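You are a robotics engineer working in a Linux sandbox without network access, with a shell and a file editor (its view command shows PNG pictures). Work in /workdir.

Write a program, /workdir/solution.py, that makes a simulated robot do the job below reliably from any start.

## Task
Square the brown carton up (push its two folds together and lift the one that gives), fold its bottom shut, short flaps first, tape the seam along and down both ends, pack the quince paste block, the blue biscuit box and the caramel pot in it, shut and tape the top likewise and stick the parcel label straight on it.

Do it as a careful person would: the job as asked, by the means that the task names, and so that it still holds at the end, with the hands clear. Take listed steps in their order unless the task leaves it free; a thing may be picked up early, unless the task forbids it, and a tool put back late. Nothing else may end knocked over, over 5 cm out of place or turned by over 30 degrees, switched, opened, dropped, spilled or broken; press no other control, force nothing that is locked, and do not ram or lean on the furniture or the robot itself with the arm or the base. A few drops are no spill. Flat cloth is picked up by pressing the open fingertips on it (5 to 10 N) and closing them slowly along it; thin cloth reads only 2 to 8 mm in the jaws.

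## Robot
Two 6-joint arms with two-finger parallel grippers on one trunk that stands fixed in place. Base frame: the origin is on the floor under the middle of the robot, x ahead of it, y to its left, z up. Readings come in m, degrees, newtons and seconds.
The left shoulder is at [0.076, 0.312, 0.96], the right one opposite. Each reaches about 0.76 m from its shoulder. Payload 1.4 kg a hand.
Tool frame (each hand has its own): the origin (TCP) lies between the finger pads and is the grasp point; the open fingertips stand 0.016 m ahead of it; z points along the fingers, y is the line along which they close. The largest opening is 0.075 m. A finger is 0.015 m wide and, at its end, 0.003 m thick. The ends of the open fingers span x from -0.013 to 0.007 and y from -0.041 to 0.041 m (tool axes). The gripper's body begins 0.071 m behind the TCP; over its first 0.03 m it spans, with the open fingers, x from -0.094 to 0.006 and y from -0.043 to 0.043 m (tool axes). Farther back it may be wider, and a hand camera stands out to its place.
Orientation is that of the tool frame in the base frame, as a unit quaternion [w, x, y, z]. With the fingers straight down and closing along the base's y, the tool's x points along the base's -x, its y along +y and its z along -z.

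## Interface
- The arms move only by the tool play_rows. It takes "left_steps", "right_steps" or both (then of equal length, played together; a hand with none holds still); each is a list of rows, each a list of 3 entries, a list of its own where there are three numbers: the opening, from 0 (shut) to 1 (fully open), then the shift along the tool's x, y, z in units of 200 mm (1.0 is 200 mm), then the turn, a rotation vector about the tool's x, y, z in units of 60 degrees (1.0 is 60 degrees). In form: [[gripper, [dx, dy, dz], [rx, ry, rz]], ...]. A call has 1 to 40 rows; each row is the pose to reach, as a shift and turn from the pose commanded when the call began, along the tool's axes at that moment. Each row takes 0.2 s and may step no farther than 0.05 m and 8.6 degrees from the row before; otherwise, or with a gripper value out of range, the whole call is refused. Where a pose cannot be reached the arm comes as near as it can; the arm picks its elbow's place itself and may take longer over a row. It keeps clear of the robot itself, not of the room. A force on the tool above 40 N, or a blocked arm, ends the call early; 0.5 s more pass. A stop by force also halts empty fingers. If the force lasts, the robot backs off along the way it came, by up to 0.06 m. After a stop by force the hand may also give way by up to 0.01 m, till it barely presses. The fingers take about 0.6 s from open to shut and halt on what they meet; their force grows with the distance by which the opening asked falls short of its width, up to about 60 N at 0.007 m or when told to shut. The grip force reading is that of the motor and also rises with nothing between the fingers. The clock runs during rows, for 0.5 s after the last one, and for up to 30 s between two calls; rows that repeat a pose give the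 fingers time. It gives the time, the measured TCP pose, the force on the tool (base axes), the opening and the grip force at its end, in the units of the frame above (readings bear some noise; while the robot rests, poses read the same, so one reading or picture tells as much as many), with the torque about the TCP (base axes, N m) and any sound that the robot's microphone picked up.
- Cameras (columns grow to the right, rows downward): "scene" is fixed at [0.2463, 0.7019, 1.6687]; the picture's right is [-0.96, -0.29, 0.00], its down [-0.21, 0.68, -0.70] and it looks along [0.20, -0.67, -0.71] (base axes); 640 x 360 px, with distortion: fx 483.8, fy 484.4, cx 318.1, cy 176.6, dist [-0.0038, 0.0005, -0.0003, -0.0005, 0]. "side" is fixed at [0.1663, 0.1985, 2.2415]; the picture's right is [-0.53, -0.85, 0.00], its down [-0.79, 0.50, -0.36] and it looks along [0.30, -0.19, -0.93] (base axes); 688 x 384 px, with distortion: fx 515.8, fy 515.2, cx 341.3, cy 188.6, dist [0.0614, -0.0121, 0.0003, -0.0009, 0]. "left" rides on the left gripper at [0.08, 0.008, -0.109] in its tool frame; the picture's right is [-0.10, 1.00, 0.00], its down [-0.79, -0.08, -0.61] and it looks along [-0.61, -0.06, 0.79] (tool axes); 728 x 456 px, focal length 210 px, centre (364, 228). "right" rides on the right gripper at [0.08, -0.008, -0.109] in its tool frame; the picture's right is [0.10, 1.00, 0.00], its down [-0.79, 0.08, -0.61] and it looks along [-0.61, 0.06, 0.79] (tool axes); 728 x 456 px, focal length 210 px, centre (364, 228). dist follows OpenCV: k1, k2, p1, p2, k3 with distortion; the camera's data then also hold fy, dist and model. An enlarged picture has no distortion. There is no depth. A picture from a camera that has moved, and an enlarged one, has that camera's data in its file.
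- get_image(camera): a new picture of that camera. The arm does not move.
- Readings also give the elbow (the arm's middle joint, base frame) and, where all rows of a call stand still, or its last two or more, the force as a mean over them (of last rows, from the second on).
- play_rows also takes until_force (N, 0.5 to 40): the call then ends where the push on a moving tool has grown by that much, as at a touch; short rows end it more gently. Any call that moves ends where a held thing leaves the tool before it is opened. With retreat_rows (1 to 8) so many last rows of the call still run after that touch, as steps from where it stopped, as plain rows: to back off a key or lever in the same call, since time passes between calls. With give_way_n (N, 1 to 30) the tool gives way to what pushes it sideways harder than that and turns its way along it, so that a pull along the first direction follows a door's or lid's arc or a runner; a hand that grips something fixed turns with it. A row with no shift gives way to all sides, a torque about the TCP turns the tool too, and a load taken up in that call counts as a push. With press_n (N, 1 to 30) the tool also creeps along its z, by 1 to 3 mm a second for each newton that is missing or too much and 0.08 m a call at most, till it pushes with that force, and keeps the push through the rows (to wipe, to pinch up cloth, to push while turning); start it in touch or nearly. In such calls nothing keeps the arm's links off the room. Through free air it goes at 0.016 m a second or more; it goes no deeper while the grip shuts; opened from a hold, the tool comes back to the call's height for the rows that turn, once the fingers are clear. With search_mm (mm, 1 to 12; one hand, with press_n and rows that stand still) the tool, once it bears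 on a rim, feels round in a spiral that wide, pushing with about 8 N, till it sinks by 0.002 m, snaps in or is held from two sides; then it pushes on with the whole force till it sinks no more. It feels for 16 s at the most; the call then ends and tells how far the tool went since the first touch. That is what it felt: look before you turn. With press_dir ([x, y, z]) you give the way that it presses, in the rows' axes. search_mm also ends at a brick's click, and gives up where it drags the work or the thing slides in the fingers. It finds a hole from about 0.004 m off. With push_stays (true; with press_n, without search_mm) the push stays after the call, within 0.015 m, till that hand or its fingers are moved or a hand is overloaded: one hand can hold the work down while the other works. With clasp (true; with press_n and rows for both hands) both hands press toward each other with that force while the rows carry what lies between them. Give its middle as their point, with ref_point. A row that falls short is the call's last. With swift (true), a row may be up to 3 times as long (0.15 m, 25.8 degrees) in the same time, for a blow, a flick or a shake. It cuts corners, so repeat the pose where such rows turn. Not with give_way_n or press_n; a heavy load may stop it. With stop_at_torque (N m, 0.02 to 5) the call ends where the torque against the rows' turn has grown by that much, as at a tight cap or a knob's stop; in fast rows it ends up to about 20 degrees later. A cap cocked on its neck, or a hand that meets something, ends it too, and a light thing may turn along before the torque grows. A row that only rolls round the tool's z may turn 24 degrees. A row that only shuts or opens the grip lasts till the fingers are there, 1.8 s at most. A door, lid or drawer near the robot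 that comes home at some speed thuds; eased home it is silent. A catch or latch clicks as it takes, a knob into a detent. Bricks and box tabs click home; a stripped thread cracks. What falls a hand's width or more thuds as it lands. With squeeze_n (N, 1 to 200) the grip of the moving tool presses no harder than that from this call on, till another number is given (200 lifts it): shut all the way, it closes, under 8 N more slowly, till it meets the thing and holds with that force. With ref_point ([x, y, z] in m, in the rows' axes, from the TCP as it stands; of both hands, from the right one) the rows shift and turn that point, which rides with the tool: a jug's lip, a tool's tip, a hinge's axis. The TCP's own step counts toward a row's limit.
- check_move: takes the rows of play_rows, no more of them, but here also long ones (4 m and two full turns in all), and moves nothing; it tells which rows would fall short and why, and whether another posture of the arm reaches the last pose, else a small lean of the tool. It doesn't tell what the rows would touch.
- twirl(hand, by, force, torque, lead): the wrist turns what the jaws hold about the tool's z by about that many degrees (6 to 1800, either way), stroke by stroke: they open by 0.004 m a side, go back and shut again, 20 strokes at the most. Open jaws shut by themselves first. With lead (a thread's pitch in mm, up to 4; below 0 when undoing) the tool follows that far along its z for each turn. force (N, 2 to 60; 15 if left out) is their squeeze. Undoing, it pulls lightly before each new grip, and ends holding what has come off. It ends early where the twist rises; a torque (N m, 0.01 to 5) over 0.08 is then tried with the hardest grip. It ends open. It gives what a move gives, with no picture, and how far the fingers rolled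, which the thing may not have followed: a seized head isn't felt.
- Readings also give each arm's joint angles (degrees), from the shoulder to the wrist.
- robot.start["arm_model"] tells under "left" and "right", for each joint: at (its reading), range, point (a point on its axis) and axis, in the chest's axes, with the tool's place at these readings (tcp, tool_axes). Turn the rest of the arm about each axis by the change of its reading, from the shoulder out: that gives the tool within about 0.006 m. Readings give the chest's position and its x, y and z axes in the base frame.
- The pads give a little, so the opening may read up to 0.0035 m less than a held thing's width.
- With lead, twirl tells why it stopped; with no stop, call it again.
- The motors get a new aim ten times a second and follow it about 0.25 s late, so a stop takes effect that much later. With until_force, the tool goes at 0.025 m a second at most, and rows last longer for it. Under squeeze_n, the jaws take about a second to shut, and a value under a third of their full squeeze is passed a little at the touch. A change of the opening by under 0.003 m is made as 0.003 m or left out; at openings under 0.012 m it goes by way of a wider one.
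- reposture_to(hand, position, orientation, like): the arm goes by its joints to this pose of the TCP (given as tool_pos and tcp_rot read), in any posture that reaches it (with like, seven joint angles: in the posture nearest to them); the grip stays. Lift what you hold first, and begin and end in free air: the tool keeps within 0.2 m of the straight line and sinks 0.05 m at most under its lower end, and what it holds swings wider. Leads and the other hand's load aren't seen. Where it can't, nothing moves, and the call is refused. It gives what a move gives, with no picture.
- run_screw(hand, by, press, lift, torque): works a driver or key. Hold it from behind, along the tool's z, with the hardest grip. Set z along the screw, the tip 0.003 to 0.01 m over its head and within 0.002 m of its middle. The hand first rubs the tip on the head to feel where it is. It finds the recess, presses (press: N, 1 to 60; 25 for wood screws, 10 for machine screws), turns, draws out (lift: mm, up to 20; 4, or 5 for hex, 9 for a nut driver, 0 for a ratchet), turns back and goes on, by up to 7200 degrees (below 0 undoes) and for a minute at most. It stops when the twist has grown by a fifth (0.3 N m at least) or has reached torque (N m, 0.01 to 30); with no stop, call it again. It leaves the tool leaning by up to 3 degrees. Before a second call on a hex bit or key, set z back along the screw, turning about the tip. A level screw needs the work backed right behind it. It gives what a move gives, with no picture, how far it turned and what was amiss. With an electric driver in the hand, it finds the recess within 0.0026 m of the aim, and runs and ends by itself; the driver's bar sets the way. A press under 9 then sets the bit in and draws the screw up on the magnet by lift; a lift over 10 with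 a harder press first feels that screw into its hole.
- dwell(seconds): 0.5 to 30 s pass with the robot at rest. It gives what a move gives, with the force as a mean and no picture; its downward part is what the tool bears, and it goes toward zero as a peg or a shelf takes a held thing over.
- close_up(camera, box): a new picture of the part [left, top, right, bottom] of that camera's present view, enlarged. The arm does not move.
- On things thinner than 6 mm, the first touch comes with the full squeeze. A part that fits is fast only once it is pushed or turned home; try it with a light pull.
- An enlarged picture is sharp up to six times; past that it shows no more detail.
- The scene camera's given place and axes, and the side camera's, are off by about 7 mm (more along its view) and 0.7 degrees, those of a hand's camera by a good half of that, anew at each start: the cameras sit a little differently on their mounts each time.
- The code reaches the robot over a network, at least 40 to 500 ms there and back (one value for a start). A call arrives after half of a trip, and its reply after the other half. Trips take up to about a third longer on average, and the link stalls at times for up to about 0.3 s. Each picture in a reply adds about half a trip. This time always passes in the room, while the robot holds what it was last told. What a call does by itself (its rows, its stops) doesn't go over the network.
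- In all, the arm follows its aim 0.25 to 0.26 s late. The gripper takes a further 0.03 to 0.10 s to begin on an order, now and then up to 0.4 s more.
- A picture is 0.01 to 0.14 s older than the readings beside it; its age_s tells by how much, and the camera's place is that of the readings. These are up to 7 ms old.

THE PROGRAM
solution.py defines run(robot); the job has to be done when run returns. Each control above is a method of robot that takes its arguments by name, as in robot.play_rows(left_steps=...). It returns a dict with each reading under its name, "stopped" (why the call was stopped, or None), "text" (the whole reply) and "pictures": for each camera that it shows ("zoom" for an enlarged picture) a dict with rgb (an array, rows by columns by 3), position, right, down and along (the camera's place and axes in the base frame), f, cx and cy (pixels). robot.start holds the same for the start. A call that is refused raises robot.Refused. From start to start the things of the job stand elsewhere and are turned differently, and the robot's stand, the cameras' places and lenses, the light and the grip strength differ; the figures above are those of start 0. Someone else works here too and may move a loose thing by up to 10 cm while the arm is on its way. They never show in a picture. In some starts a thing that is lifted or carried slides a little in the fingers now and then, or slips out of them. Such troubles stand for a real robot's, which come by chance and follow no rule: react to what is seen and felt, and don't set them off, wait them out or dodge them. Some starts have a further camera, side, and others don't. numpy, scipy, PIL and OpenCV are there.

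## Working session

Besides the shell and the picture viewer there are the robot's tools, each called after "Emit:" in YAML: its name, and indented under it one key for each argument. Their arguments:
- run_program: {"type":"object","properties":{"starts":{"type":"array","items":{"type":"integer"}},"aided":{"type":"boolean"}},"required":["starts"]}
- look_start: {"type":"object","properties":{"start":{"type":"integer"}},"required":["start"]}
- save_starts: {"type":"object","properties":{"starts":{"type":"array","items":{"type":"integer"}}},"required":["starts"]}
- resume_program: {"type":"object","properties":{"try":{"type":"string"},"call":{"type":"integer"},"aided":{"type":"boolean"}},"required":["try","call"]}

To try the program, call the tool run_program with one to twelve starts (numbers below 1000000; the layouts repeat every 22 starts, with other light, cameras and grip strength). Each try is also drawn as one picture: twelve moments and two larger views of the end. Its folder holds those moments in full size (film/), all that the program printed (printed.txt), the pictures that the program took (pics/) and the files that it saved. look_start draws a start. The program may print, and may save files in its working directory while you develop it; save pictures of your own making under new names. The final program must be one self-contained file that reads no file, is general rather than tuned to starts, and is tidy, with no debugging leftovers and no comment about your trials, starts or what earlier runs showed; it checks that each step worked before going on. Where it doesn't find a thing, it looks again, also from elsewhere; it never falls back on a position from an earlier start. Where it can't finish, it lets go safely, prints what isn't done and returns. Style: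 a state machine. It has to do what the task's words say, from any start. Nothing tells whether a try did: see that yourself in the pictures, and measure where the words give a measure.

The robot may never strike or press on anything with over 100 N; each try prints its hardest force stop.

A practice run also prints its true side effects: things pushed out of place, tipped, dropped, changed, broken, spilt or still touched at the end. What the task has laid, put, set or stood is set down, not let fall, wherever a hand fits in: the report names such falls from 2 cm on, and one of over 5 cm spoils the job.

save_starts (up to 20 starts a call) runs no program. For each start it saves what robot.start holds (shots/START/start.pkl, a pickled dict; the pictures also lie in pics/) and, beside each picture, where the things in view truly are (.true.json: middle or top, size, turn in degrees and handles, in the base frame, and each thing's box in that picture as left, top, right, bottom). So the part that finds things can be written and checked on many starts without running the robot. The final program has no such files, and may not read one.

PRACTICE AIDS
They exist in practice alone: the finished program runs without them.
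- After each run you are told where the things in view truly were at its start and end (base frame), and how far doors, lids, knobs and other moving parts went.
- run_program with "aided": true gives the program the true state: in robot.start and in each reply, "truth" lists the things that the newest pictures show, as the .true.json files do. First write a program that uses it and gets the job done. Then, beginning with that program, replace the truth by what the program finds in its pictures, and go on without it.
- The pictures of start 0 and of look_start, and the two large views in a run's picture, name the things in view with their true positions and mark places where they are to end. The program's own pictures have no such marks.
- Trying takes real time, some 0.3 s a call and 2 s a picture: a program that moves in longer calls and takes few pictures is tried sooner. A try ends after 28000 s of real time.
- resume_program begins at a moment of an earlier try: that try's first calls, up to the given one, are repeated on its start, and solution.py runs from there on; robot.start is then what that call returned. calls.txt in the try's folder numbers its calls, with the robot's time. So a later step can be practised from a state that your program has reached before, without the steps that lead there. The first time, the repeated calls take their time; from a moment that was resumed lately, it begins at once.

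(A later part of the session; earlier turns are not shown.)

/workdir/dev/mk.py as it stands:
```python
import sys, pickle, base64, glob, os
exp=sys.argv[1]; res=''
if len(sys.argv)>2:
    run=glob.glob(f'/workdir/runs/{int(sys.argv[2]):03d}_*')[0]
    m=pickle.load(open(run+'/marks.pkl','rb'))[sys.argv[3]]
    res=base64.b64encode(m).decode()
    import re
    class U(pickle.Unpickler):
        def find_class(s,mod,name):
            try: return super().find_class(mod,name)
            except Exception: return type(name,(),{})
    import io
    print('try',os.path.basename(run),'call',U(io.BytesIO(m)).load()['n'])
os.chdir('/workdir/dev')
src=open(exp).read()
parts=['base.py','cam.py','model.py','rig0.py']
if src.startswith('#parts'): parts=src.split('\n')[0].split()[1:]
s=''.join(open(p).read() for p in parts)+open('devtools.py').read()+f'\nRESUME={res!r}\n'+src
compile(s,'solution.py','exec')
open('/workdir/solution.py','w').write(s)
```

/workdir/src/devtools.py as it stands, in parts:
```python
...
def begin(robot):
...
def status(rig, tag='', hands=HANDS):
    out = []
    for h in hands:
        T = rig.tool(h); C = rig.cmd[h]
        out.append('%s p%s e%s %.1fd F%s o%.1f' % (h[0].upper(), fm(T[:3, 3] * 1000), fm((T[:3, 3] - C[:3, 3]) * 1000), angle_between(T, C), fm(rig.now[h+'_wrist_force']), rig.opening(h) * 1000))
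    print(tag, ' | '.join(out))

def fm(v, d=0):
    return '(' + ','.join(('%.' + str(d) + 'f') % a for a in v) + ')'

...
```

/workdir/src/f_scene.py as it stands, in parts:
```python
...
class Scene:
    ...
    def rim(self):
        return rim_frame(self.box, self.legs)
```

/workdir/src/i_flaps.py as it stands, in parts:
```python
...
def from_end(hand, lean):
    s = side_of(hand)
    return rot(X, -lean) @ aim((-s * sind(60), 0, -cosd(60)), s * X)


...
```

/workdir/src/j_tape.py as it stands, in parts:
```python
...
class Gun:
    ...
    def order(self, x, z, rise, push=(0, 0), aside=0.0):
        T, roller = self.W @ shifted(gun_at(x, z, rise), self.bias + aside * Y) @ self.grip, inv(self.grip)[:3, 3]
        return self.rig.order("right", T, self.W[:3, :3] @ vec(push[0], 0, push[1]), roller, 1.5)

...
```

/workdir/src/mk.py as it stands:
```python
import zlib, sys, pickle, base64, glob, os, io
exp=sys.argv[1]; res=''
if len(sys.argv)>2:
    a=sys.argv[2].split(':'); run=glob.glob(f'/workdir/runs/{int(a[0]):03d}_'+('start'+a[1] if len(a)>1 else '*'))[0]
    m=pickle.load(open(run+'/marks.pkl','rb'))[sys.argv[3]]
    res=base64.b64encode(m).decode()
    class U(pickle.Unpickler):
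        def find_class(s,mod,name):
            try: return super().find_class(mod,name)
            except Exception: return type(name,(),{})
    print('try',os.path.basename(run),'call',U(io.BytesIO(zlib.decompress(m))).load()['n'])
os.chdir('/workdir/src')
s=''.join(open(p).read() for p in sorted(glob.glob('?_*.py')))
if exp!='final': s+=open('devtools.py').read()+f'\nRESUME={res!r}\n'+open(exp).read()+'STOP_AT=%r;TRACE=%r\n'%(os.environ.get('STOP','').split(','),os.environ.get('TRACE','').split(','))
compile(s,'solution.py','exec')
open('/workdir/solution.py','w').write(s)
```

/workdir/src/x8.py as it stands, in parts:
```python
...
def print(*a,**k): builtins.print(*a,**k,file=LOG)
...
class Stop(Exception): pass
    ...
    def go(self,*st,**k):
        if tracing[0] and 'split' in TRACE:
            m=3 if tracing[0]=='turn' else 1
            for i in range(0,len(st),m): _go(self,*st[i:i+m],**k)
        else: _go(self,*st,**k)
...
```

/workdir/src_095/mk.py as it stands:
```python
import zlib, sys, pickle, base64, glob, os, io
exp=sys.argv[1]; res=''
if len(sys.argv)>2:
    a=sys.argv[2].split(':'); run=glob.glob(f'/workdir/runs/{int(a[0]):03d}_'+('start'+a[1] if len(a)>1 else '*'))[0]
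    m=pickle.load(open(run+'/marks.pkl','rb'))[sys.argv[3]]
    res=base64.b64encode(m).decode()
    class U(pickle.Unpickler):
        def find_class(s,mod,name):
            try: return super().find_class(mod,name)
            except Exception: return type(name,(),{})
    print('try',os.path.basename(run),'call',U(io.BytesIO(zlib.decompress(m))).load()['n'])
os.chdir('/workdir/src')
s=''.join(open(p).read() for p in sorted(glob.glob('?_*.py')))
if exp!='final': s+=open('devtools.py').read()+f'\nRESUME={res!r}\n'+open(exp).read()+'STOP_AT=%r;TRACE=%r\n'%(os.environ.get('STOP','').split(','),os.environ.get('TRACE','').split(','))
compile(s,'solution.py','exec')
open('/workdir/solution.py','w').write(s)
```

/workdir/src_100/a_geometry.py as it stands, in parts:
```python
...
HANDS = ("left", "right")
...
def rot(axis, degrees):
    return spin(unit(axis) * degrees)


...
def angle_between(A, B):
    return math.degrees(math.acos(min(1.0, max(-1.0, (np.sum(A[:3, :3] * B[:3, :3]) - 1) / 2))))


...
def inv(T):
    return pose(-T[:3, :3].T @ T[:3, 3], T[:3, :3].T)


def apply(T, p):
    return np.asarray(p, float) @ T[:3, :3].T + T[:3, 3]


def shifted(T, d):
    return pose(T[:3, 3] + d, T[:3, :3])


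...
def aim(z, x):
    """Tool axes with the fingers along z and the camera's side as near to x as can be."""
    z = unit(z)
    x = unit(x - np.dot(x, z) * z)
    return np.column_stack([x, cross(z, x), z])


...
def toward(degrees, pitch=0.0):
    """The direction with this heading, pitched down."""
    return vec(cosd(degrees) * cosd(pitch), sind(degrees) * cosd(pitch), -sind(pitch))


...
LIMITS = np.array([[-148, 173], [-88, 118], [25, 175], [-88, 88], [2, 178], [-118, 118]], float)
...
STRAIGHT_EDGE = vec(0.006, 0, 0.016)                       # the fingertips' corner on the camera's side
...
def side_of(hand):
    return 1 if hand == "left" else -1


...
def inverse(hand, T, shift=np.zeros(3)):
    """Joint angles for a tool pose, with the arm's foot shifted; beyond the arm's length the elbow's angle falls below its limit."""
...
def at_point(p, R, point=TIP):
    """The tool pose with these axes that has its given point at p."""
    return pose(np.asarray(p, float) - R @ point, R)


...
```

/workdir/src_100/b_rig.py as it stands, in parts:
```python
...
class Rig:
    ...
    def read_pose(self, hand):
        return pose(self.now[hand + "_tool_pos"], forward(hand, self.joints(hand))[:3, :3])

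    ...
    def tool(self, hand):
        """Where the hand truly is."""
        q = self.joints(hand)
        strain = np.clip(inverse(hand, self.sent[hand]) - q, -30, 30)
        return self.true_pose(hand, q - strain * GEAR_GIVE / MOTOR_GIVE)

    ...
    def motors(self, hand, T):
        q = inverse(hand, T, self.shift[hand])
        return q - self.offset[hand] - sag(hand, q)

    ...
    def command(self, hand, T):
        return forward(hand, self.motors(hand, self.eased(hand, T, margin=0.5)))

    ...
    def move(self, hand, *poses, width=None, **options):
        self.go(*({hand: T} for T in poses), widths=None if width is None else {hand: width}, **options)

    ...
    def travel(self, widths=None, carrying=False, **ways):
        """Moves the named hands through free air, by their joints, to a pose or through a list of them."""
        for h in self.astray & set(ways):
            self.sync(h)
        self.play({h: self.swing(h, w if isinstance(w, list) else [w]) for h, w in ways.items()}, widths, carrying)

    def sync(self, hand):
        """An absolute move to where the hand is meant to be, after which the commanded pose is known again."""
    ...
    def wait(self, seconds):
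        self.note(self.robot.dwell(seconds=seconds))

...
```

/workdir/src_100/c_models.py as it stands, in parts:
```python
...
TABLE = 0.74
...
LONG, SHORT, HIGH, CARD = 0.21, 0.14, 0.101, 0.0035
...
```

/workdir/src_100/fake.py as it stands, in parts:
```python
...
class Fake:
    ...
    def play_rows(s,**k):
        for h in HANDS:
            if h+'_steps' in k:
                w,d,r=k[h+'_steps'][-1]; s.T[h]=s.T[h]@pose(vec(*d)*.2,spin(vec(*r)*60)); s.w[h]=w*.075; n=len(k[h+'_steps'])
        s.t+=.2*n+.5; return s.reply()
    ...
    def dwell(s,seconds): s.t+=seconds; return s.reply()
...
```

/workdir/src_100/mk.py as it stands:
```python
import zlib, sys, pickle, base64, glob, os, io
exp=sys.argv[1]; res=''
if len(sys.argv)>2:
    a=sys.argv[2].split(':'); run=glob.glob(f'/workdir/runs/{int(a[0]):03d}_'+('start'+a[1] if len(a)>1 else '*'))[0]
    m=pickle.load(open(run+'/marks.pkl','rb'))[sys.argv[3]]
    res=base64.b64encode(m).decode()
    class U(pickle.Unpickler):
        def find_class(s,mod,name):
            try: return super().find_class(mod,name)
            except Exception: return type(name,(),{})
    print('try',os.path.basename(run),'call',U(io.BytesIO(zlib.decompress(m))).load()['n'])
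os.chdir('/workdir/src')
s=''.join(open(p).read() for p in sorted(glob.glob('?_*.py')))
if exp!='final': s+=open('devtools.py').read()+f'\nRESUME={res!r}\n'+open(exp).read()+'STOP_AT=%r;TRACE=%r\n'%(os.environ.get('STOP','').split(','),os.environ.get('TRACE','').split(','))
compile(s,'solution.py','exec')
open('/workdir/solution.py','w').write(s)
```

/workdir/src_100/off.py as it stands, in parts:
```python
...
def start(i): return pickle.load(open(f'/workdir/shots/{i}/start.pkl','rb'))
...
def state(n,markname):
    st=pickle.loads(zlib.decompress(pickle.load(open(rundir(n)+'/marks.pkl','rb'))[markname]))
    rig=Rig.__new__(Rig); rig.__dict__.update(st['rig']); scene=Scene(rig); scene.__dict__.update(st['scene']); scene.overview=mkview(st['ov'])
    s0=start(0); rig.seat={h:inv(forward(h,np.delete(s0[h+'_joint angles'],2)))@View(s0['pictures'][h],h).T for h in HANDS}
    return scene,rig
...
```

```bash
cd /workdir; cut -c1-160 $(ls -d runs/*_start68 | tail -1)/log.txt | head -40; cat src/l_label.py
```

```text
   box (377,3,87,91,21,80,0,84) e (-2,-1,1,-1,-6,4,0,0)  a0.81
   (wide search 1)
MARK place175 t312
   confirm (-2,2,-1) 0.91
   box (425,11,90,91,21,80,-1,84) e (-4,1,0,-0,-8,4,8,0)  a0.85
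MARK first_flaps189 t358
  @190 (425,11,90,91,21,80,-1,84) tilt0 l(51,-47,193)o60 r(-60,-50,138)o60 (4,1,2)
   confirm (-0,1,0) 0.79
  @195 (425,11,90,91,21,80,-1,84) tilt0 l(40,-53,137)o60 r(-60,-49,83)o60 (-2,1,-1)
  @197 (438,13,83,93,40,82,-1,102) tilt0 l(36,-60,23)o17 r(-59,-69,3)o15 (1,4,4)
  @200 (439,12,82,93,51,85,-1,97) tilt0 l(38,-56,20)o16 r(-59,-66,1)o7 (-1,0,-1)
  @202 (439,12,82,93,51,85,-1,97) tilt0 l(38,-56,20)o16 r(-58,-66,1)o7 (0,1,-0)
  @204 (432,22,82,92,50,85,-1,96) tilt2 l(94,-27,50)o20 r(-58,-67,-1)o7 (0,-0,-2)
  @206 (435,23,80,93,51,85,-1,96) tilt2 l(-0,-17,117)o36 r(-59,-66,-1)o7 (0,0,2)
  @208 (434,23,81,93,52,85,-1,96) tilt2 l(7,-3,53)o21 r(-59,-66,-1)o6 (-2,1,-0)
  @210 (435,24,80,92,38,83,-1,95) tilt0 l(5,-2,58)o21 r(-58,-70,9)o20 (1,-0,1)
  @212 (425,-65,79,93,24,77,-1,88) tilt0 l(95,6,57)o21 r(-53,-47,74)o20 (-0,0,0)
  @214 (425,-66,79,93,24,77,-1,88) tilt0 l(97,25,8)o30 r(-52,-47,75)o20 (-3,1,2)
  @217 (427,-66,79,93,24,77,-1,88) tilt0 l(97,2,164)o36 r(-52,-45,75)o20 (3,-1,3)
   box (427,-66,79,93,24,77,-1,88) e (-3,-0,1,-1,-1,9,1,-2)  a0.84
   (wide search 1)
MARK place226 t411
   confirm (-2,2,-1) 0.94
   box (428,7,89,93,24,77,-1,88) e (-5,1,0,-0,-9,9,8,-2)  a0.86
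MARK first_flaps240 t456
  @241 (428,7,89,93,24,77,-1,88) tilt0 l(57,-45,206)o60 r(-59,-47,138)o60 (4,0,3)
   confirm (0,0,-0) 0.85
  @246 (428,7,89,93,24,77,-1,88) tilt0 l(44,-54,151)o60 r(-59,-47,85)o60 (1,1,1)
  @248 (428,7,89,93,24,77,-1,88) tilt0 l(45,-54,151)o60 r(-59,-46,82)o60 (1,-0,2)
  @250 (445,6,82,93,37,82,-1,92) tilt0 l(37,-66,88)o15 r(-56,-69,13)o20 (-1,2,9)
  @252 (448,7,79,93,52,85,-1,95) tilt0 l(38,-57,67)o16 r(-56,-64,5)o4 (-3,4,7)
  @254 (448,7,79,93,52,85,-1,95) tilt0 l(37,-56,67)o16 r(-56,-64,5)o4 (-2,3,6)
  @256 (447,7,80,93,52,85,-1,93) tilt0 l(113,-22,79)o20 r(-56,-64,6)o4 (4,-2,-0)
  @258 (447,7,80,93,52,85,-1,93) tilt0 l(10,-4,121)o36 r(-56,-64,6)o4 (2,-0,2)
  @260 (447,7,80,93,52,85,-1,93) tilt0 l(19,11,55)o22 r(-56,-64,6)o4 (-5,0,-2)
  @262 (444,8,79,93,40,82,-1,95) tilt0 l(17,10,54)o22 r(-55,-68,9)o20 (0,-0,-0)
  @264 (429,-67,79,93,24,77,-1,88) tilt0 l(93,10,54)o22 r(-56,-48,82)o20 (-1,2,-0)
  @266 (429,-67,79,93,24,77,-1,88) tilt0 l(93,27,9)o30 r(-56,-47,82)o20 (-3,2,2)
  @269 (431,-67,79,92,24,77,-1,88) tilt0 l(93,5,165)o36 r(-56,-45,82)o20 (-5,1,-3)
   box (431,-67,79,92,24,77,-1,88) e (-3,0,1,-0,-2,9,1,-2)  a0.84


# ================================================================ the label
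# In the label's own frame, whose x runs from the end that overhangs the feeder to the other.

LABEL_ON_TOP = pose((0, 0.025, CARD / 2))
PINCHING_HAND = hand_balls(0.035)


def label_pinch(hand, swing, pitch):
    """The hand with one finger over the label's end and one under it; the more it is swung aside, the nearer to a corner."""
    tip = (-0.041 - 0.006 * abs(sind(swing)), -0.02 * sind(swing), 0)
    return at_point(tip, rot(Y, pitch) @ aim(toward(swing), side_of(hand) * toward(swing + 90)))


def on_feeder(scene):
    place = scene.places[LABEL]
    return placed(place[0], place[1], TABLE + 0.075, wrap(place[2], 180))


def label_grasp(scene, spot):
    """How to bring the label to the carton at a spot, as (hand, swing, pitch); the other hand needs the carton on its own side."""
    rig, L, W = scene.rig, on_feeder(scene), rim_frame(spot, False)
    hand, carton = HANDS[int(spot[1] > 0)], block(W, (0, 0, -HIGH / 2), (LONG + 2 * CARD, SHORT + 2 * CARD, HIGH + CARD))
    ways = []
    for swing, pitch in itertools.product(side_of(hand) * np.arange(-80, 17, 8), (10, 20)):
        taking, laying = L @ label_pinch(hand, swing, pitch), shifted(W @ LABEL_ON_TOP @ label_pinch(hand, swing, 15), 0.012 * Z)
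        room = min(rig.room(hand, taking), rig.room(hand, laying))
        gap = min(clearance(taking @ pose(-back * Z), PINCHING_HAND, [carton, TABLE_TOP]) for back in (0, 0.02, 0.04))
        if room > 1 and gap > 0.01:
            ways.append((min(room, 12) + 500 * min(gap, 0.025) - abs(swing) / 10 - pitch / 5, hand, swing, pitch))
    return max(ways)[1:] if ways else None


def labelling_spot(scene):
    """Where the carton leaves room for the hand that takes the label; best where it stands."""
    spots = [scene.box[:3], vec(0.47, -0.21, -10), vec(0.445, 0.14, 8), vec(0.48, 0.19, 10)]
    return next((spot for spot in spots if label_grasp(scene, spot)), spots[-1])


def on_label(scene, hand, x, y, z, force=0.0):
    """The command that has the fingertips over a point of the label on the carton, from the hand's own side."""
    return scene.rig.order(hand, scene.rim() @ LABEL_ON_TOP @ over_seam(x, y, z, -70 * side_of(hand), 55), -force * Z, STRAIGHT_EDGE)


def stick_label(scene):
    """One hand draws the label off its feeder and lays it on the carton; the other presses it down."""
    rig, W = scene.rig, scene.rim() @ LABEL_ON_TOP
    way = label_grasp(scene, scene.box)
    if way is None:
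        raise Trouble("the label is out of reach")
    hand, swing, pitch = way
    other, G = HANDS[hand == "left"], label_pinch(*way)

    def holding(frame, x, z, pitch=pitch):
        return rig.eased(hand, frame @ shifted(label_pinch(hand, swing, pitch), vec(x, 0, z)))

    def pressing(z, force=0.0, aside=0.0):
        return on_label(scene, other, 0.026, aside * side_of(other), z, force)
    before = G @ pose(-0.04 * Z)
    scene.approach(LABEL, hand, 0.035, [rig.eased(hand, shifted(on_feeder(scene) @ before, up * Z)) for up in (0.14, 0.07)])
    L = on_feeder(scene)
    rig.move(hand, L @ before, step=0.02)
    rig.settle(**{hand: L @ before})
    rig.move(hand, L @ G, step=0.01)
    rig.settle(**{hand: L @ G})
    for _ in range(3):
        rig.jaws(20, **{hand: 0})
        print('   pinch', way, '%.1f' % (1000 * rig.opening(hand)))
        if rig.opening(hand) < 0.0013:
            break
        rig.jaws(**{hand: 0.02})
        L = L @ pose(-0.006 * X)
        rig.move(hand, shifted(rig.cmd[hand], -0.006 * L[:3, 0]))
    else:
        raise Trouble("the feeder's lip is in the jaws")
    rig.move(hand, holding(L, -0.004, 0.012), holding(L, -0.02, 0.045), holding(L, -0.04, 0.135), step=0.012, carrying=True)
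    rig.move(hand, holding(W, 0.012, 0.11, 10), holding(W, 0.012, 0.07, 10), carrying=True)
    rig.settle(**{hand: holding(W, 0.012, 0.07, 10)})
    if refine([rig.zoom(scene.overview, L[:3, 3], 0.12)], LABEL, scene.places[LABEL])[1] > 0.6:
        raise Trouble("the label is still on its feeder")
    rig.move(hand, holding(W, 0.008, 0.035, 10), holding(W, 0, 0.012, 15), step=0.006)
    rig.settle(**{hand: holding(W, 0, 0.012, 15)})
    rig.travel({other: 0.03}, **{other: [pressing(0.1), pressing(0.03)]})
    rig.settle(**{other: pressing(0.03)})
    rig.move(other, pressing(0), pressing(0, 8), step=0.008)
    rig.jaws(**{hand: 0.012})
    rig.move(hand, holding(W, -0.02, 0.012, 15), holding(W, -0.05, 0.018, 15), holding(W, -0.06, 0.1, 15), step=0.008)
    rig.move(other, pressing(0.012), pressing(0.05), pressing(0.13, aside=0.14), step=0.015)
    scene.home(hand)


def smooth_label(scene):
    """Presses the label on all over."""
    rig = scene.rig
    rig.travel({"left": 0.03}, left=[on_label(scene, "left", 0, 0, z) for z in (0.12, 0.04)])
    scene.confirm_carton(["left"])
    rig.move("left", *[on_label(scene, "left", x, y, z, force) for x, y in ((-0.028, 0), (-0.028, 0.022), (0.026, 0.022), (0.026, -0.022), (-0.028, -0.022))
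                       for z, force in ((0.014, 0), (0, 8), (0.014, 0))], on_label(scene, "left", 0, 0, 0.08), step=0.01)


def label_on_top(scene, views):
    """Whether the pictures show the label on the carton."""
    W, sheet = scene.rim() @ LABEL_ON_TOP, KINDS[LABEL].bodies[0]
    x, votes = fit(views, lambda x: [([apply(W @ placed(x[0], x[1], -0.075, x[2]), sheet)], (WHITE,), (CARDBOARD, AMBER, OTHER))],
                   np.zeros(3), (0.02, 0.02, 15), (20, 12, 6, 3))
    print('   label', fm(x * (1000, 1000, 1), 1), '%.2f' % agreement(votes[0]))
    return agreement(votes[0]) > 0.6
```

```bash
cd /workdir/src; cut -c1-160 ../runs/108_start68/log.txt | sed -n 41,62p; cat > /tmp/t5.py <<'E'
exec(open('/workdir/src/off.py').read())
for r,mk in (('100:68','stand125'),('100:68','first_flaps141'),('100:68','place168'),('108:68','place175'),('108:68','first_flaps189'),('108:68','place226'),('108:68','first_flaps240')):
    scene,rig=state(r,mk)
    print(r,mk,*[h[0]+fm(1000*(rig.sent[h]-rig.read_pose(h))[:3,3])+'%.1f'%angle_between(rig.sent[h],rig.read_pose(h)) for h in HANDS],rig.astray)
W=scene.rim()
def astride(hand, lean, up, x=0.06, force=0.0):
    p = -Y * (SHORT + CARD) / 2 + side_of(hand) * x * X + up * (rot(X, -lean) @ Z)
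    return W @ at_point(p, from_end(hand, lean), STRAIGHT_EDGE)
print(fm(rig.offset['left'],1),fm(1000*rig.shift['left']),LIMITS.tolist())
for lean,up in ((15,.185),(15,.145),(15,.085),(28,-.006),(48,0)):
    T=astride('left',lean,up); O=rig.order('left',T,0*Z); S=rig.command('left',O)
    print(lean,up,fm(rig.motors('left',T)),fm(rig.motors('left',O)),fm(inverse('left',S)),fm(1000*apply(inv(W)@O,STRAIGHT_EDGE)))
E
python3 /tmp/t5.py
```

```text
   (wide search 1)
MARK place277 t508
   confirm (-2,1,-1) 0.93
   box (428,7,90,93,24,77,-1,88) e (-4,1,0,-0,-8,9,14,-2)  a0.86
MARK first_flaps291 t553
  @292 (428,7,90,92,24,77,-1,88) tilt0 l(57,-44,208)o60 r(-60,-45,138)o60 (1,0,2)
   confirm (-0,0,-0) 0.90
  @297 (428,7,90,92,24,77,-1,88) tilt0 l(45,-53,150)o60 r(-60,-45,84)o60 (-1,1,0)
  @299 (428,7,90,92,24,77,-1,88) tilt0 l(45,-53,151)o60 r(-59,-44,80)o60 (-1,-0,0)
  @302 (448,11,79,93,55,85,-1,98) tilt0 l(43,-46,54)o16 r(-56,-62,2)o14 (-1,-2,12)
  @304 (448,11,79,93,55,85,-1,93) tilt0 l(42,-46,54)o16 r(-56,-63,4)o5 (-3,-0,14)
  @306 (448,11,79,93,55,85,-1,93) tilt0 l(42,-46,54)o16 r(-56,-64,4)o5 (-3,-2,14)
  @308 (435,16,83,93,52,85,-1,91) tilt0 l(126,-15,36)o20 r(-58,-65,5)o4 (0,0,1)
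  @310 (435,16,83,93,52,85,-1,91) tilt0 l(22,-2,45)o36 r(-58,-65,5)o4 (4,-0,2)
  @312 (435,16,83,93,52,85,-1,91) tilt0 l(23,-3,49)o36 r(-58,-65,5)o4 (-5,2,-3)
  @314 (432,16,84,93,53,85,-1,91) tilt0 l(22,-14,36)o21 r(-58,-65,4)o4 (2,-1,11)
  @316 (430,16,84,93,56,86,-1,95) tilt0 l(22,-14,34)o21 r(-57,-68,7)o19 (2,0,10)
  @318 (422,13,82,93,60,86,-1,89) tilt0 l(24,-13,30)o22 r(-136,-59,74)o20 (1,-1,8)
  @320 (423,16,83,93,90,90,-1,90) tilt0 l(26,1,5)o30 r(-141,-57,74)o20 (-1,2,17)
  @323 (424,13,83,93,51,85,-1,89) tilt0 l(26,-13,93)o36 r(-137,-57,74)o20 (-4,1,-3)
   box (424,13,83,93,51,85,-1,89) e (-4,2,0,-0,-0,1,4,-7)  a0.90
MARK second_flap330 t612
100:68 stand125 l(-1,1,-0)0.3 r(0,-2,-2)0.5 set()
100:68 first_flaps141 l(-1,1,-0)0.3 r(-1,-2,-0)0.6 set()
100:68 place168 l(-10,10,5)12.5 r(-1,-1,1)0.2 set()
108:68 place175 l(-10,10,5)12.5 r(-1,-0,1)0.2 set()
108:68 first_flaps189 l(-10,10,5)12.5 r(1,0,-0)0.6 set()
108:68 place226 l(-11,6,-2)13.6 r(-1,-1,2)0.7 set()
108:68 first_flaps240 l(-12,6,-2)13.6 r(-1,-1,-0)0.5 set()
(-0.2,0.2,0.6,2.5,-0.9,2.7) (10,7,6) [[-148.0, 173.0], [-88.0, 118.0], [25.0, 175.0], [-88.0, 88.0], [2.0, 178.0], [-118.0, 118.0]]
15 0.185 (17,10,81,48,38,-66) (17,10,81,48,38,-66) (17,10,81,48,38,-66) (60,-24,179)
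15 0.145 (17,11,88,40,38,-66) (17,11,88,40,38,-66) (17,11,88,40,38,-66) (60,-34,140)
15 0.085 (16,15,96,28,38,-67) (16,15,96,28,38,-67) (16,15,96,28,38,-67) (60,-50,82)
28 -0.006 (16,20,115,-6,40,-71) (16,20,115,-6,40,-71) (16,20,115,-6,40,-71) (60,-74,-5)
48 0 (18,17,131,-34,45,-76) (18,17,131,-34,45,-76) (18,17,131,-34,45,-76) (60,-72,-0)
```

```bash
cd /workdir; sed -n '/MARK first_flaps141/,/MARK place168/p' runs/100_start68/log.txt | cut -c1-250; sed -n '/^141 /,/^168 /p' runs/100_start68/calls.txt | tr '\n' ';'; echo; sed -n 1,60p src/devtools.py | cut -c1-260 | grep -n -B2 -A16 "class "
```

```text
MARK first_flaps141 t252
   confirm (-1,-1,-0) 0.86
   shorts (-11,-8)
   box (377,3,87,91,21,80,0,84) e (-4,3,-0,2,-7,-72,1,-82)  a0.87
MARK place168 t310
141 252.8 s get_image;142 256.7 s play_rows;143 257.0 s close_up;144 257.4 s get_image;145 257.8 s get_image;146 259.6 s play_rows;147 260.6 s play_rows;148 261.6 s play_rows;149 262.6 s play_rows;150 268.6 s play_rows;151 272.9 s play_rows;152 274.6 s play_rows;153 275.8 s play_rows;154 279.4 s play_rows;155 282.4 s play_rows;156 283.3 s play_rows;157 286.7 s play_rows;158 288.6 s play_rows;159 292.1 s play_rows;160 294.3 s play_rows;161 297.7 s play_rows;162 301.4 s dwell;163 305.5 s play_rows;164 306.5 s reposture_to;165 309.7 s play_rows;166 310.0 s close_up;167 310.5 s get_image;168 310.9 s get_image;
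6-
7-
8:class Spy:
9-    def __init__(self, robot, n):
10-        self._r = robot; self.n = n; self.start = robot.start; self.Refused = robot.Refused; self.last = None; self.th = {}; self.fresh = {}
11-    def __getattr__(self, name):
12-        f = getattr(self._r, name)
13-        def g(**k):
14-            r = f(**k); self.n += 1; self.last = r; self.th.update({t['name']: t for t in r.get('truth') or []}); self.fresh.update({t['name']: t for t in r.get('truth') or []} if name in ('get_image', 'close_up') else {})
15-            extra = [l for l in r['text'].split('\n') if 'left the tool' not in l and not any(l.startswith(p) for p in ('t:', 'left_', 'right_', 'chest', 'taken', 'left joints allow', 'right joints allow', 'stops so far')) and 'times; it has' not in l and not 
16-            if extra and name not in ('check_move','reposture_to'): print('   [%d %s]' % (self.n, name), ' | '.join(extra).replace('; the commanded pose is now the measured one','')[:200])
17-            return r
18-        return g
19-
20-def plain(o):
21-    return o
22-SAVED = {}
23-def mark(scene, name, extra=None):
24-    rig = scene.rig; keep = rig.robot; rig.robot = None; ov = scene.overview; rgb = ov.rgb; ov.rgb = None; ov.colours = np.zeros(ov.colours.shape, np.uint8)
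```

```bash
cd /workdir; cat > solution.py <<'E'
def run(robot):
    print([l for l in robot.start["text"].split("\n") if not l.startswith(("chest", "right_", "left joints", "right joints"))])
    r = robot.play_rows(left_steps=[[0.3, [0, 0, 0], [0, 0, 0]]] * 3)
    print(r["left_tool_pos"], r["left_wrist_force"])
E
```

```text
(no output)
```

Emit:
resume_program:
  try: "100_start68"
  call: 159

```text
start 68: the program ran to its end; ended at 294 s after 1 calls; force stops 0; side effects: gal carton back bottom is still touched; picture: runs/109_start68/film.png
truly, at the start (base frame, m): brown carton middle [0.492, -0.266, 0.742], turned -84.0 degrees; quince paste block middle [0.4, -0.07, 0.758], turned 143.0 degrees; brown carton inside top [0.448, -0.271, 0.813], turned -84.0 degrees; blue biscuit box middle [0.526, 0.034, 0.761], turned -80.0 degrees; caramel pot middle [0.39, 0.123, 0.764], turned -27.0 degrees; parcel label middle [0.659, -0.113, 0.815], turned -70.0 degrees; brown carton left bottom flap middle [0.407, -0.24, 0.748], turned to 0.0 degrees (shut 90.0, open 0.0); brown carton front bottom flap middle [0.407, -0.275, 0.742], turned to 0.0 degrees (shut 90.0, open 0.0); brown carton left wall middle [0.488, -0.231, 0.748], turned to 2.0 degrees (shut 90.0, open 0.0); brown carton back bottom flap middle [0.422, -0.415, 0.751], turned to 0.0 degrees (shut 90.0, open 0.0); brown carton right bottom flap middle [0.43, -0.449, 0.744], turned to -0.0 degrees (shut 90.0, open 0.0); brown carton back wall middle [0.508, -0.405, 0.751], turned to 178.0 degrees (shut 90.0, open 0.0); brown carton left top flap middle [0.57, -0.222, 0.748], turned to 0.0 degrees (shut 90.0, open 0.0); brown carton front top flap middle [0.578, -0.256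, 0.742], turned to 0.0 degrees (shut 90.0, open 0.0); brown carton right wall middle [0.512, -0.44, 0.744], turned to 2.0 degrees (shut 90.0, open 0.0); brown carton back top flap middle [0.594, -0.395, 0.751], turned to 0.0 degrees (shut 90.0, open 0.0)
truly, at the end (base frame, m): brown carton middle [0.318, 0.014, 0.861], turned -97.0 degrees; quince paste block middle [0.678, 0.261, 0.758], turned 180.0 degrees; brown carton inside top [0.389, 0.005, 0.906], turned -97.0 degrees; blue biscuit box middle [0.436, 0.254, 0.761], turned -1.0 degrees; caramel pot middle [0.54, 0.259, 0.764], turned 108.0 degrees; parcel label middle [0.659, -0.113, 0.815], turned -70.0 degrees; brown carton back bottom flap middle [0.445, -0.003, 0.944], turned to 26.3 degrees (shut 90.0, open 0.0); brown carton left bottom flap middle [0.397, 0.075, 0.913], turned to 81.6 degrees (shut 90.0, open 0.0); brown carton right bottom flap middle [0.381, -0.067, 0.911], turned to 84.9 degrees (shut 90.0, open 0.0); brown carton right wall middle [0.377, -0.102, 0.861], turned to 89.1 degrees (shut 90.0, open 0.0); brown carton back wall middle [0.461, -0.005, 0.861], turned to 90.9 degrees (shut 90.0, open 0.0); brown carton front bottom flap middle [0.318, 0.014, 0.948], turned to 0.5 degrees (shut 90.0, open 0.0); brown carton left wall middle [0.402, 0.11, 0.861], turned to 89.1 degrees (shut 90.0, open 0.0); brown carton right top flap middle [0.376, -0.102, 0.779], turned to -0.0 degrees (shut 90.0, open 0.0); brown carton back top flap middle [0.461, -0.005, 0.775], turned to -0.9 degrees (shut 90.0, open 0.0); brown carton left top flap middle [0.402, 0.11, 0.779], turned to 1.1 degrees (shut 90.0, open 0.0)
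truly, parts that move: brown carton left bottom flap turns from 90 (shut) to 0 (open) degrees: 0 at the start, 0 to 118.1 on the way, 81.6 at the end; brown carton front bottom flap turns from 90 (shut) to 0 (open) degrees: 0 at the start, 0 to 0.5 on the way, 0.5 at the end; brown carton left wall turns from 90 (shut) to 0 (open) degrees: 2 at the start, 2 to 89.9 on the way, 89.1 at the end; brown carton back bottom flap turns from 90 (shut) to 0 (open) degrees: 0 at the start, -0.1 to 52.8 on the way, 26.3 at the end; brown carton right bottom flap turns from 90 (shut) to 0 (open) degrees: -0 at the start, -0 to 117.6 on the way, 84.9 at the end; brown carton back wall turns from 90 (shut) to 0 (open) degrees: 178 at the start, 90.1 to 178 on the way, 90.9 at the end; brown carton left top flap turns from 90 (shut) to 0 (open) degrees: 0 at the start, 0 to 1.2 on the way, 1.1 at the end; brown carton front top flap turns from 90 (shut) to 0 (open) degrees: 0 at the start, 0 to 1.5 on the way, 1.4 at the end
['t: 292.1', 'left_tool_pos: [0.4375, 0.0136, 0.9739]', 'left_tcp_rot: [0.281, 0.664, 0.615, -0.319]', 'left_wrist_force: [0.0, -0.6, 0.1]', 'left_moment: [-0.03, 0.0, 0.0]', 'left_opening: 0.0213', 'left_gripper_force: 0.0', 'left_joint angles: [25.7, 29.9, 0.0, 75.4, 52.5, 43.6, -59.1]', 'left_elbow: [0.1958, 0.2339, 1.1889]', 'stopped in row 11 (left hand): the held thing left the tool; the commanded pose is now the measured one']
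[0.4379, 0.0147, 0.9729] [0.7, -0.5, -0.2]
```

```bash
cd /workdir; grep -h -B3 "^[a-z_]*: stopped in" runs/0[6-9]*/log.txt runs/1*/log.txt | grep "at trouble\|^[a-z_]*: stopped" | cut -c1-170 | paste - - | grep -v "^.*clear:\|pack:\|bring:" | cut -c14-260 | tail -14
```

```text
 L p(463,14,1021) e(14,-5,59) 13.1d F(-0,1,-0) o0.0 | R p(370,10,977) e(-0,0,0) 0.0d F(0,2,0) o0.0	spread: stopped in row 1 (right hand): the force on the tool passed its limit at 55 N (the readings are from after the stop); the commanded pose is 
 L p(338,274,1077) e(3,0,1) 0.5d F(0,-0,-1) o44.6 | R p(486,-328,1077) e(-0,0,0) 0.0d F(0,-1,0) o0.0	tape: stopped in row 16 (right hand): the held thing left the tool; the commanded pose is now the measured one
 L p(334,274,1073) e(-1,0,-3) 1.0d F(0,1,-1) o59.5 | R p(810,-98,866) e(0,-0,-0) 0.0d F(1,1,1) o57.0	tape: stopped in row 16 (right hand): the arm was blocked (forearm on something outside); the commanded pose is now the measured one
 L p(334,274,1072) e(-1,1,-4) 1.1d F(1,0,-0) o74.4 | R p(809,-98,863) e(-0,0,-0) 0.0d F(2,0,1) o57.0	tape: stopped in row 16 (right hand): the arm was blocked (forearm on something outside); the commanded pose is now the measured one
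 L p(334,274,1074) e(-1,0,-2) 0.6d F(-0,1,1) o74.4 | R p(810,-99,865) e(-0,0,-0) 0.0d F(1,0,0) o57.0	tape: stopped in row 16 (right hand): the arm was blocked (forearm on something outside); the commanded pose is now the measured one
 L p(336,273,1064) e(-1,1,2) 0.3d F(1,0,1) o15.0 | R p(585,-166,909) e(-0,0,-0) 0.0d F(-0,-0,-2) o0.0	label: stopped in row 10 (right hand): the held thing left the tool; the commanded pose is now the measured one
 L p(337,272,1063) e(0,-0,1) 0.3d F(-0,-0,-0) o45.0 | R p(565,-168,858) e(-0,0,0) 0.0d F(0,-0,-0) o0.0	label: stopped in row 6 (right hand): the held thing left the tool; the commanded pose is now the measured one
 L p(337,271,1062) e(0,-2,1) 0.1d F(0,-0,0) o60.0 | R p(566,-171,862) e(0,-0,0) 0.0d F(-0,0,-0) o0.4	label: stopped in row 6 (right hand): the held thing left the tool; the commanded pose is now the measured one
 L p(337,273,1060) e(0,1,-1) 0.2d F(1,-0,1) o74.5 | R p(566,-176,947) e(0,-0,0) 0.0d F(-2,-2,1) o0.0	label: stopped in row 14 (right hand): the held thing left the tool; the commanded pose is now the measured one
 L p(338,272,1063) e(2,-1,1) 0.0d F(0,0,1) o74.5 | R p(504,-190,959) e(0,-0,0) 0.0d F(0,1,0) o0.0	label: stopped in row 14 (right hand): the held thing left the tool; the commanded pose is now the measured one
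 L p(337,273,1062) e(1,1,0) 0.0d F(1,1,0) o74.5 | R p(408,-196,936) e(-0,-0,0) 0.0d F(2,1,-1) o0.0	label: stopped in row 12 (right hand): the held thing left the tool; the commanded pose is now the measured one
 L p(478,-155,848) e(0,-0,0) 0.0d F(1,-1,-1) o45.4 | R p(383,-365,855) e(-0,0,-0) 0.0d F(0,0,-2) o44.6	turn: stopped in row 1 (right hand): the arm was blocked (forearm on the robot's body); the commanded pose is now the measured one
 L p(479,-155,849) e(1,1,2) 0.6d F(0,-0,-0) o45.4 | R p(382,-365,854) e(0,0,0) 0.0d F(1,-1,-0) o44.6	turn: stopped in row 1 (right hand): the arm was blocked (forearm on the robot's body); the commanded pose is now the measured one
 L p(446,-47,773) e(0,0,-0) 0.0d F(1,-1,0) o0.0 | R p(468,-285,772) e(0,-0,0) 0.0d F(0,0,2) o0.0	drag: stopped in row 8 (right hand): the force on the tool passed its limit at 40 N (the readings are from after the stop); the commanded pose is now 
```

```bash
cd /workdir; cat > solution.py <<'E'
import numpy as np
def run(robot):
    def show(r):
        print(r["stopped"], *[r.get(h + k) for h in ("left", "right") for k in ("_tool_pos", "_wrist_force")])
    def way(*d):
        return [[0, [s * c / 0.2 for c in d], [0, 0, 0]] for s in np.linspace(0.05, 1, 20)]
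    robot.play_rows(left_steps=way(-0.1, -0.2, 0.1), right_steps=way(-0.1, 0, 0.1))
    show(robot.play_rows(left_steps=way(0, 0, 0.15), right_steps=way(0, 0, 0.07)))
    show(robot.dwell(seconds=1))
    show(robot.play_rows(right_steps=way(0, 0, 0.09), until_force=8))
    show(robot.dwell(seconds=1))
    show(robot.play_rows(left_steps=way(0, 0, -0.08)))
E
```

```text
(no output)
```

Emit:
resume_program:
  try: "100_start22"
  call: 0

```text
refused: call: 1 to 525 in that try
```

Emit:
resume_program:
  try: "100_start22"
  call: 1

```text
start 22: the program ran to its end; ended at 15 s after 6 calls; force stops 0; side effects: none; picture: runs/110_start22/film.png
truly, at the start (base frame, m): quince paste block middle [0.629, 0.25, 0.758], turned 25.0 degrees; brown carton inside top [0.467, -0.125, 0.813], turned -80.0 degrees; blue biscuit box middle [0.497, 0.12, 0.761], turned -5.0 degrees; caramel pot middle [0.458, 0.241, 0.764], turned 73.0 degrees; parcel label middle [0.722, 0.029, 0.815], turned -103.0 degrees; brown carton left bottom flap middle [0.424, -0.097, 0.748], turned to 0.0 degrees (shut 90.0, open 0.0); brown carton front bottom flap middle [0.426, -0.132, 0.742], turned to 0.0 degrees (shut 90.0, open 0.0); brown carton left wall middle [0.505, -0.083, 0.748], turned to 2.0 degrees (shut 90.0, open 0.0); brown carton back bottom flap middle [0.449, -0.27, 0.751], turned to 0.0 degrees (shut 90.0, open 0.0); brown carton right bottom flap middle [0.459, -0.304, 0.744], turned to -0.0 degrees (shut 90.0, open 0.0); brown carton back wall middle [0.534, -0.256, 0.751], turned to 178.0 degrees (shut 90.0, open 0.0); brown carton left top flap middle [0.586, -0.069, 0.748], turned to 0.0 degrees (shut 90.0, open 0.0); brown carton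 front top flap middle [0.596, -0.103, 0.742], turned to 0.0 degrees (shut 90.0, open 0.0); brown carton right wall middle [0.54, -0.291, 0.744], turned to 2.0 degrees (shut 90.0, open 0.0)
truly, at the end (base frame, m): quince paste block middle [0.629, 0.25, 0.758], turned 25.0 degrees; brown carton inside top [0.467, -0.125, 0.813], turned -80.0 degrees; blue biscuit box middle [0.497, 0.12, 0.761], turned -5.0 degrees; caramel pot middle [0.458, 0.241, 0.764], turned 73.0 degrees; parcel label middle [0.722, 0.029, 0.815], turned -103.0 degrees; brown carton left bottom flap middle [0.424, -0.097, 0.748], turned to 0.0 degrees (shut 90.0, open 0.0); brown carton front bottom flap middle [0.426, -0.132, 0.742], turned to 0.0 degrees (shut 90.0, open 0.0); brown carton left wall middle [0.505, -0.083, 0.748], turned to 2.0 degrees (shut 90.0, open 0.0); brown carton back bottom flap middle [0.449, -0.27, 0.751], turned to 0.0 degrees (shut 90.0, open 0.0); brown carton left top flap middle [0.586, -0.069, 0.748], turned to 0.0 degrees (shut 90.0, open 0.0); brown carton right bottom flap middle [0.459, -0.304, 0.744], turned to -0.0 degrees (shut 90.0, open 0.0); brown carton front top flap middle [0.596, -0.103, 0.742], turned to 0.0 degrees (shut 90.0, open 0.0); brown carton back wall middle [0.534, -0.256, 0.751], turned to 178.0 degrees (shut 90.0, open 0.0); brown carton right wall middle [0.54, -0.291, 0.744], turned to 2.0 degrees (shut 90.0, open 0.0); brown carton back top flap middle [0.62, -0.241, 0.751], turned to 0.0 degrees (shut 90.0, open 0.0); label feeder middle [0.747, 0.023, 0.777], turned -103.0 degrees
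truly, parts that move: brown carton left bottom flap turns from 90 (shut) to 0 (open) degrees: 0 at the start, 0 to 0 on the way, 0 at the end; brown carton front bottom flap turns from 90 (shut) to 0 (open) degrees: 0 at the start, 0 to 0 on the way, 0 at the end; brown carton left wall turns from 90 (shut) to 0 (open) degrees: 2 at the start, 2 to 2 on the way, 2 at the end; brown carton back bottom flap turns from 90 (shut) to 0 (open) degrees: 0 at the start, 0 to 0 on the way, 0 at the end; brown carton right bottom flap turns from 90 (shut) to 0 (open) degrees: -0 at the start, -0 to -0 on the way, -0 at the end; brown carton back wall turns from 90 (shut) to 0 (open) degrees: 178 at the start, 178 to 178 on the way, 178 at the end; brown carton left top flap turns from 90 (shut) to 0 (open) degrees: 0 at the start, 0 to 0 on the way, 0 at the end; brown carton front top flap turns from 90 (shut) to 0 (open) degrees: 0 at the start, 0 to 0 on the way, 0 at the end
None [0.3382, 0.0589, 0.7981] [1.5, -0.3, 0.4] [0.3164, -0.0783, 0.8761] [0.0, -0.6, 0.4]
None [0.3382, 0.0591, 0.798] [1.3, 0.1, 0.3] [0.3163, -0.0784, 0.8762] [0.4, -0.5, 0.2]
None [0.3289, 0.068, 0.7916] [1.2, 0.2, 0.7] [0.3281, -0.0695, 0.8459] [-0.2, -1.1, 2.8]
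None [0.3289, 0.068, 0.7916] [0.9, -0.6, -0.7] [0.328, -0.0695, 0.8459] [-0.3, -0.6, 2.4]
None [0.329, 0.0681, 0.7916] [0.8, -0.3, -0.7] [0.328, -0.0695, 0.8459] [-1.2, -0.5, 2.7]
```

```bash
cd /workdir/src; cat > x9.py <<'E'
def run(robot):
    scene,rig,extra=begin(robot)
    def T(h,z,f=0): return rig.order(h,at_point((0.4,0.27*side_of(h),TABLE+z),aim(toward(0,70),-Z)),-f*Z)
    rig.travel({h:0 for h in HANDS},**{h:T(h,0.1) for h in HANDS})
    rig.go({'left':T('left',0),'right':T('right',0.02)},{'left':T('left',0,9)},step=0.01); status(rig,'pressing')
    try: rig.move('right',T('right',0,14),step=0.004,until_force=4)
    except Trouble as e: print(e)
    rig.wait(1); status(rig,'after')
    for h in HANDS: rig.cmd[h]=shifted(rig.tool(h),0.05*Z); rig.sync(h)
E
python3 mk.py x9.py 100:57 drag115
```

```text
try 100_start57 call 115
```

Emit:
resume_program:
  try: "100_start57"
  call: 115
  aided: true

```text
start 57: the program ran to its end; ended at 221 s after 6 calls; force stops 0; side effects: none; picture: runs/111_start57/film.png
truly, at the start (base frame, m): brown carton middle [0.475, -0.08, 0.742], turned -90.0 degrees; quince paste block middle [0.361, 0.182, 0.758], turned -178.0 degrees; brown carton inside top [0.43, -0.08, 0.813], turned -90.0 degrees; blue biscuit box middle [0.61, 0.275, 0.761], turned -114.0 degrees; caramel pot middle [0.45, 0.358, 0.764], turned 125.0 degrees; parcel label middle [0.665, 0.11, 0.815], turned -90.0 degrees; brown carton left bottom flap middle [0.393, -0.045, 0.748], turned to 0.0 degrees (shut 90.0, open 0.0); brown carton front bottom flap middle [0.389, -0.08, 0.742], turned to 0.0 degrees (shut 90.0, open 0.0); brown carton back bottom flap middle [0.389, -0.22, 0.751], turned to 0.0 degrees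 (shut 90.0, open 0.0); brown carton left wall middle [0.475, -0.045, 0.748], turned to 2.0 degrees (shut 90.0, open 0.0); brown carton right bottom flap middle [0.393, -0.255, 0.744], turned to -0.0 degrees (shut 90.0, open 0.0); brown carton back wall middle [0.475, -0.22, 0.751], turned to 178.0 degrees (shut 90.0, open 0.0); brown carton right wall middle [0.475, -0.255, 0.744], turned to 2.0 degrees (shut 90.0, open 0.0); brown carton left top flap middle [0.557, -0.045, 0.748], turned to 0.0 degrees (shut 90.0, open 0.0); brown carton front top flap middle [0.561, -0.08, 0.742], turned to 0.0 degrees (shut 90.0, open 0.0); brown carton back top flap middle [0.561, -0.22, 0.751], turned to 0.0 degrees (shut 90.0, open 0.0)
truly, at the end (base frame, m): brown carton middle [0.461, 0.057, 0.742], turned -89.0 degrees; quince paste block middle [0.542, 0.364, 0.758], turned -90.0 degrees; brown carton inside top [0.416, 0.056, 0.813], turned -89.0 degrees; blue biscuit box middle [0.524, 0.256, 0.761], turned -180.0 degrees; caramel pot middle [0.45, 0.358, 0.764], turned 125.0 degrees; parcel label middle [0.665, 0.11, 0.815], turned -90.0 degrees; brown carton left bottom flap middle [0.376, 0.153, 0.813], turned to -0.1 degrees (shut 90.0, open 0.0); brown carton left wall middle [0.459, 0.155, 0.813], turned to 82.4 degrees (shut 90.0, open 0.0); brown carton left top flap middle [0.541, 0.156, 0.813], turned to 1.0 degrees (shut 90.0, open 0.0); brown carton right bottom flap middle [0.381, -0.061, 0.813], turned to -0.0 degrees (shut 90.0, open 0.0); brown carton front bottom flap middle [0.375, 0.055, 0.742], turned to 0.2 degrees (shut 90.0, open 0.0); brown carton right wall middle [0.463, -0.059, 0.813], turned to 82.4 degrees (shut 90.0, open 0.0); brown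 carton back bottom flap middle [0.375, 0.037, 0.884], turned to 0.1 degrees (shut 90.0, open 0.0); red tape gun middle [0.514, -0.466, 0.769], turned 10.0 degrees; brown carton back wall middle [0.461, 0.039, 0.884], turned to 97.6 degrees (shut 90.0, open 0.0); brown carton front top flap middle [0.547, 0.059, 0.742], turned to 0.0 degrees (shut 90.0, open 0.0)
truly, parts that move: brown carton left bottom flap turns from 90 (shut) to 0 (open) degrees: 0 at the start, -0.1 to 0 on the way, -0.1 at the end; brown carton front bottom flap turns from 90 (shut) to 0 (open) degrees: 0 at the start, 0 to 0.3 on the way, 0.2 at the end; brown carton back bottom flap turns from 90 (shut) to 0 (open) degrees: 0 at the start, 0 to 0.1 on the way, 0.1 at the end; brown carton left wall turns from 90 (shut) to 0 (open) degrees: 2 at the start, 2 to 135 on the way, 82.4 at the end; brown carton right bottom flap turns from 90 (shut) to 0 (open) degrees: -0 at the start, -0 to -0 on the way, -0 at the end; brown carton back wall turns from 90 (shut) to 0 (open) degrees: 178 at the start, 45 to 178 on the way, 97.6 at the end; brown carton right wall turns from 90 (shut) to 0 (open) degrees: 2 at the start, 2 to 135 on the way, 82.4 at the end; brown carton left top flap turns from 90 (shut) to 0 (open) degrees: 0 at the start, 0 to 2.8 on the way, 1 at the end
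pressing L p(399,269,761) e(36,-4,25) 7.2d F(-3,0,15) o0.8 | R p(396,-269,776) e(1,1,0) 0.1d F(0,-0,2) o0.0
   [118 play_rows] stopped in row 8 (right hand): the force on the tool changed by as much as was asked; the commanded pose now lies on the row's line, as far along as the tool got
stopped in row 8 (right hand): the force on the tool changed by as much as was asked; the commanded pose now lies on the row's line, as far along as the tool got
after L p(402,269,762) e(38,-4,26) 7.8d F(-0,1,0) o0.8 | R p(381,-271,762) e(-0,-0,-0) 0.9d F(-0,-0,0) o0.0
```

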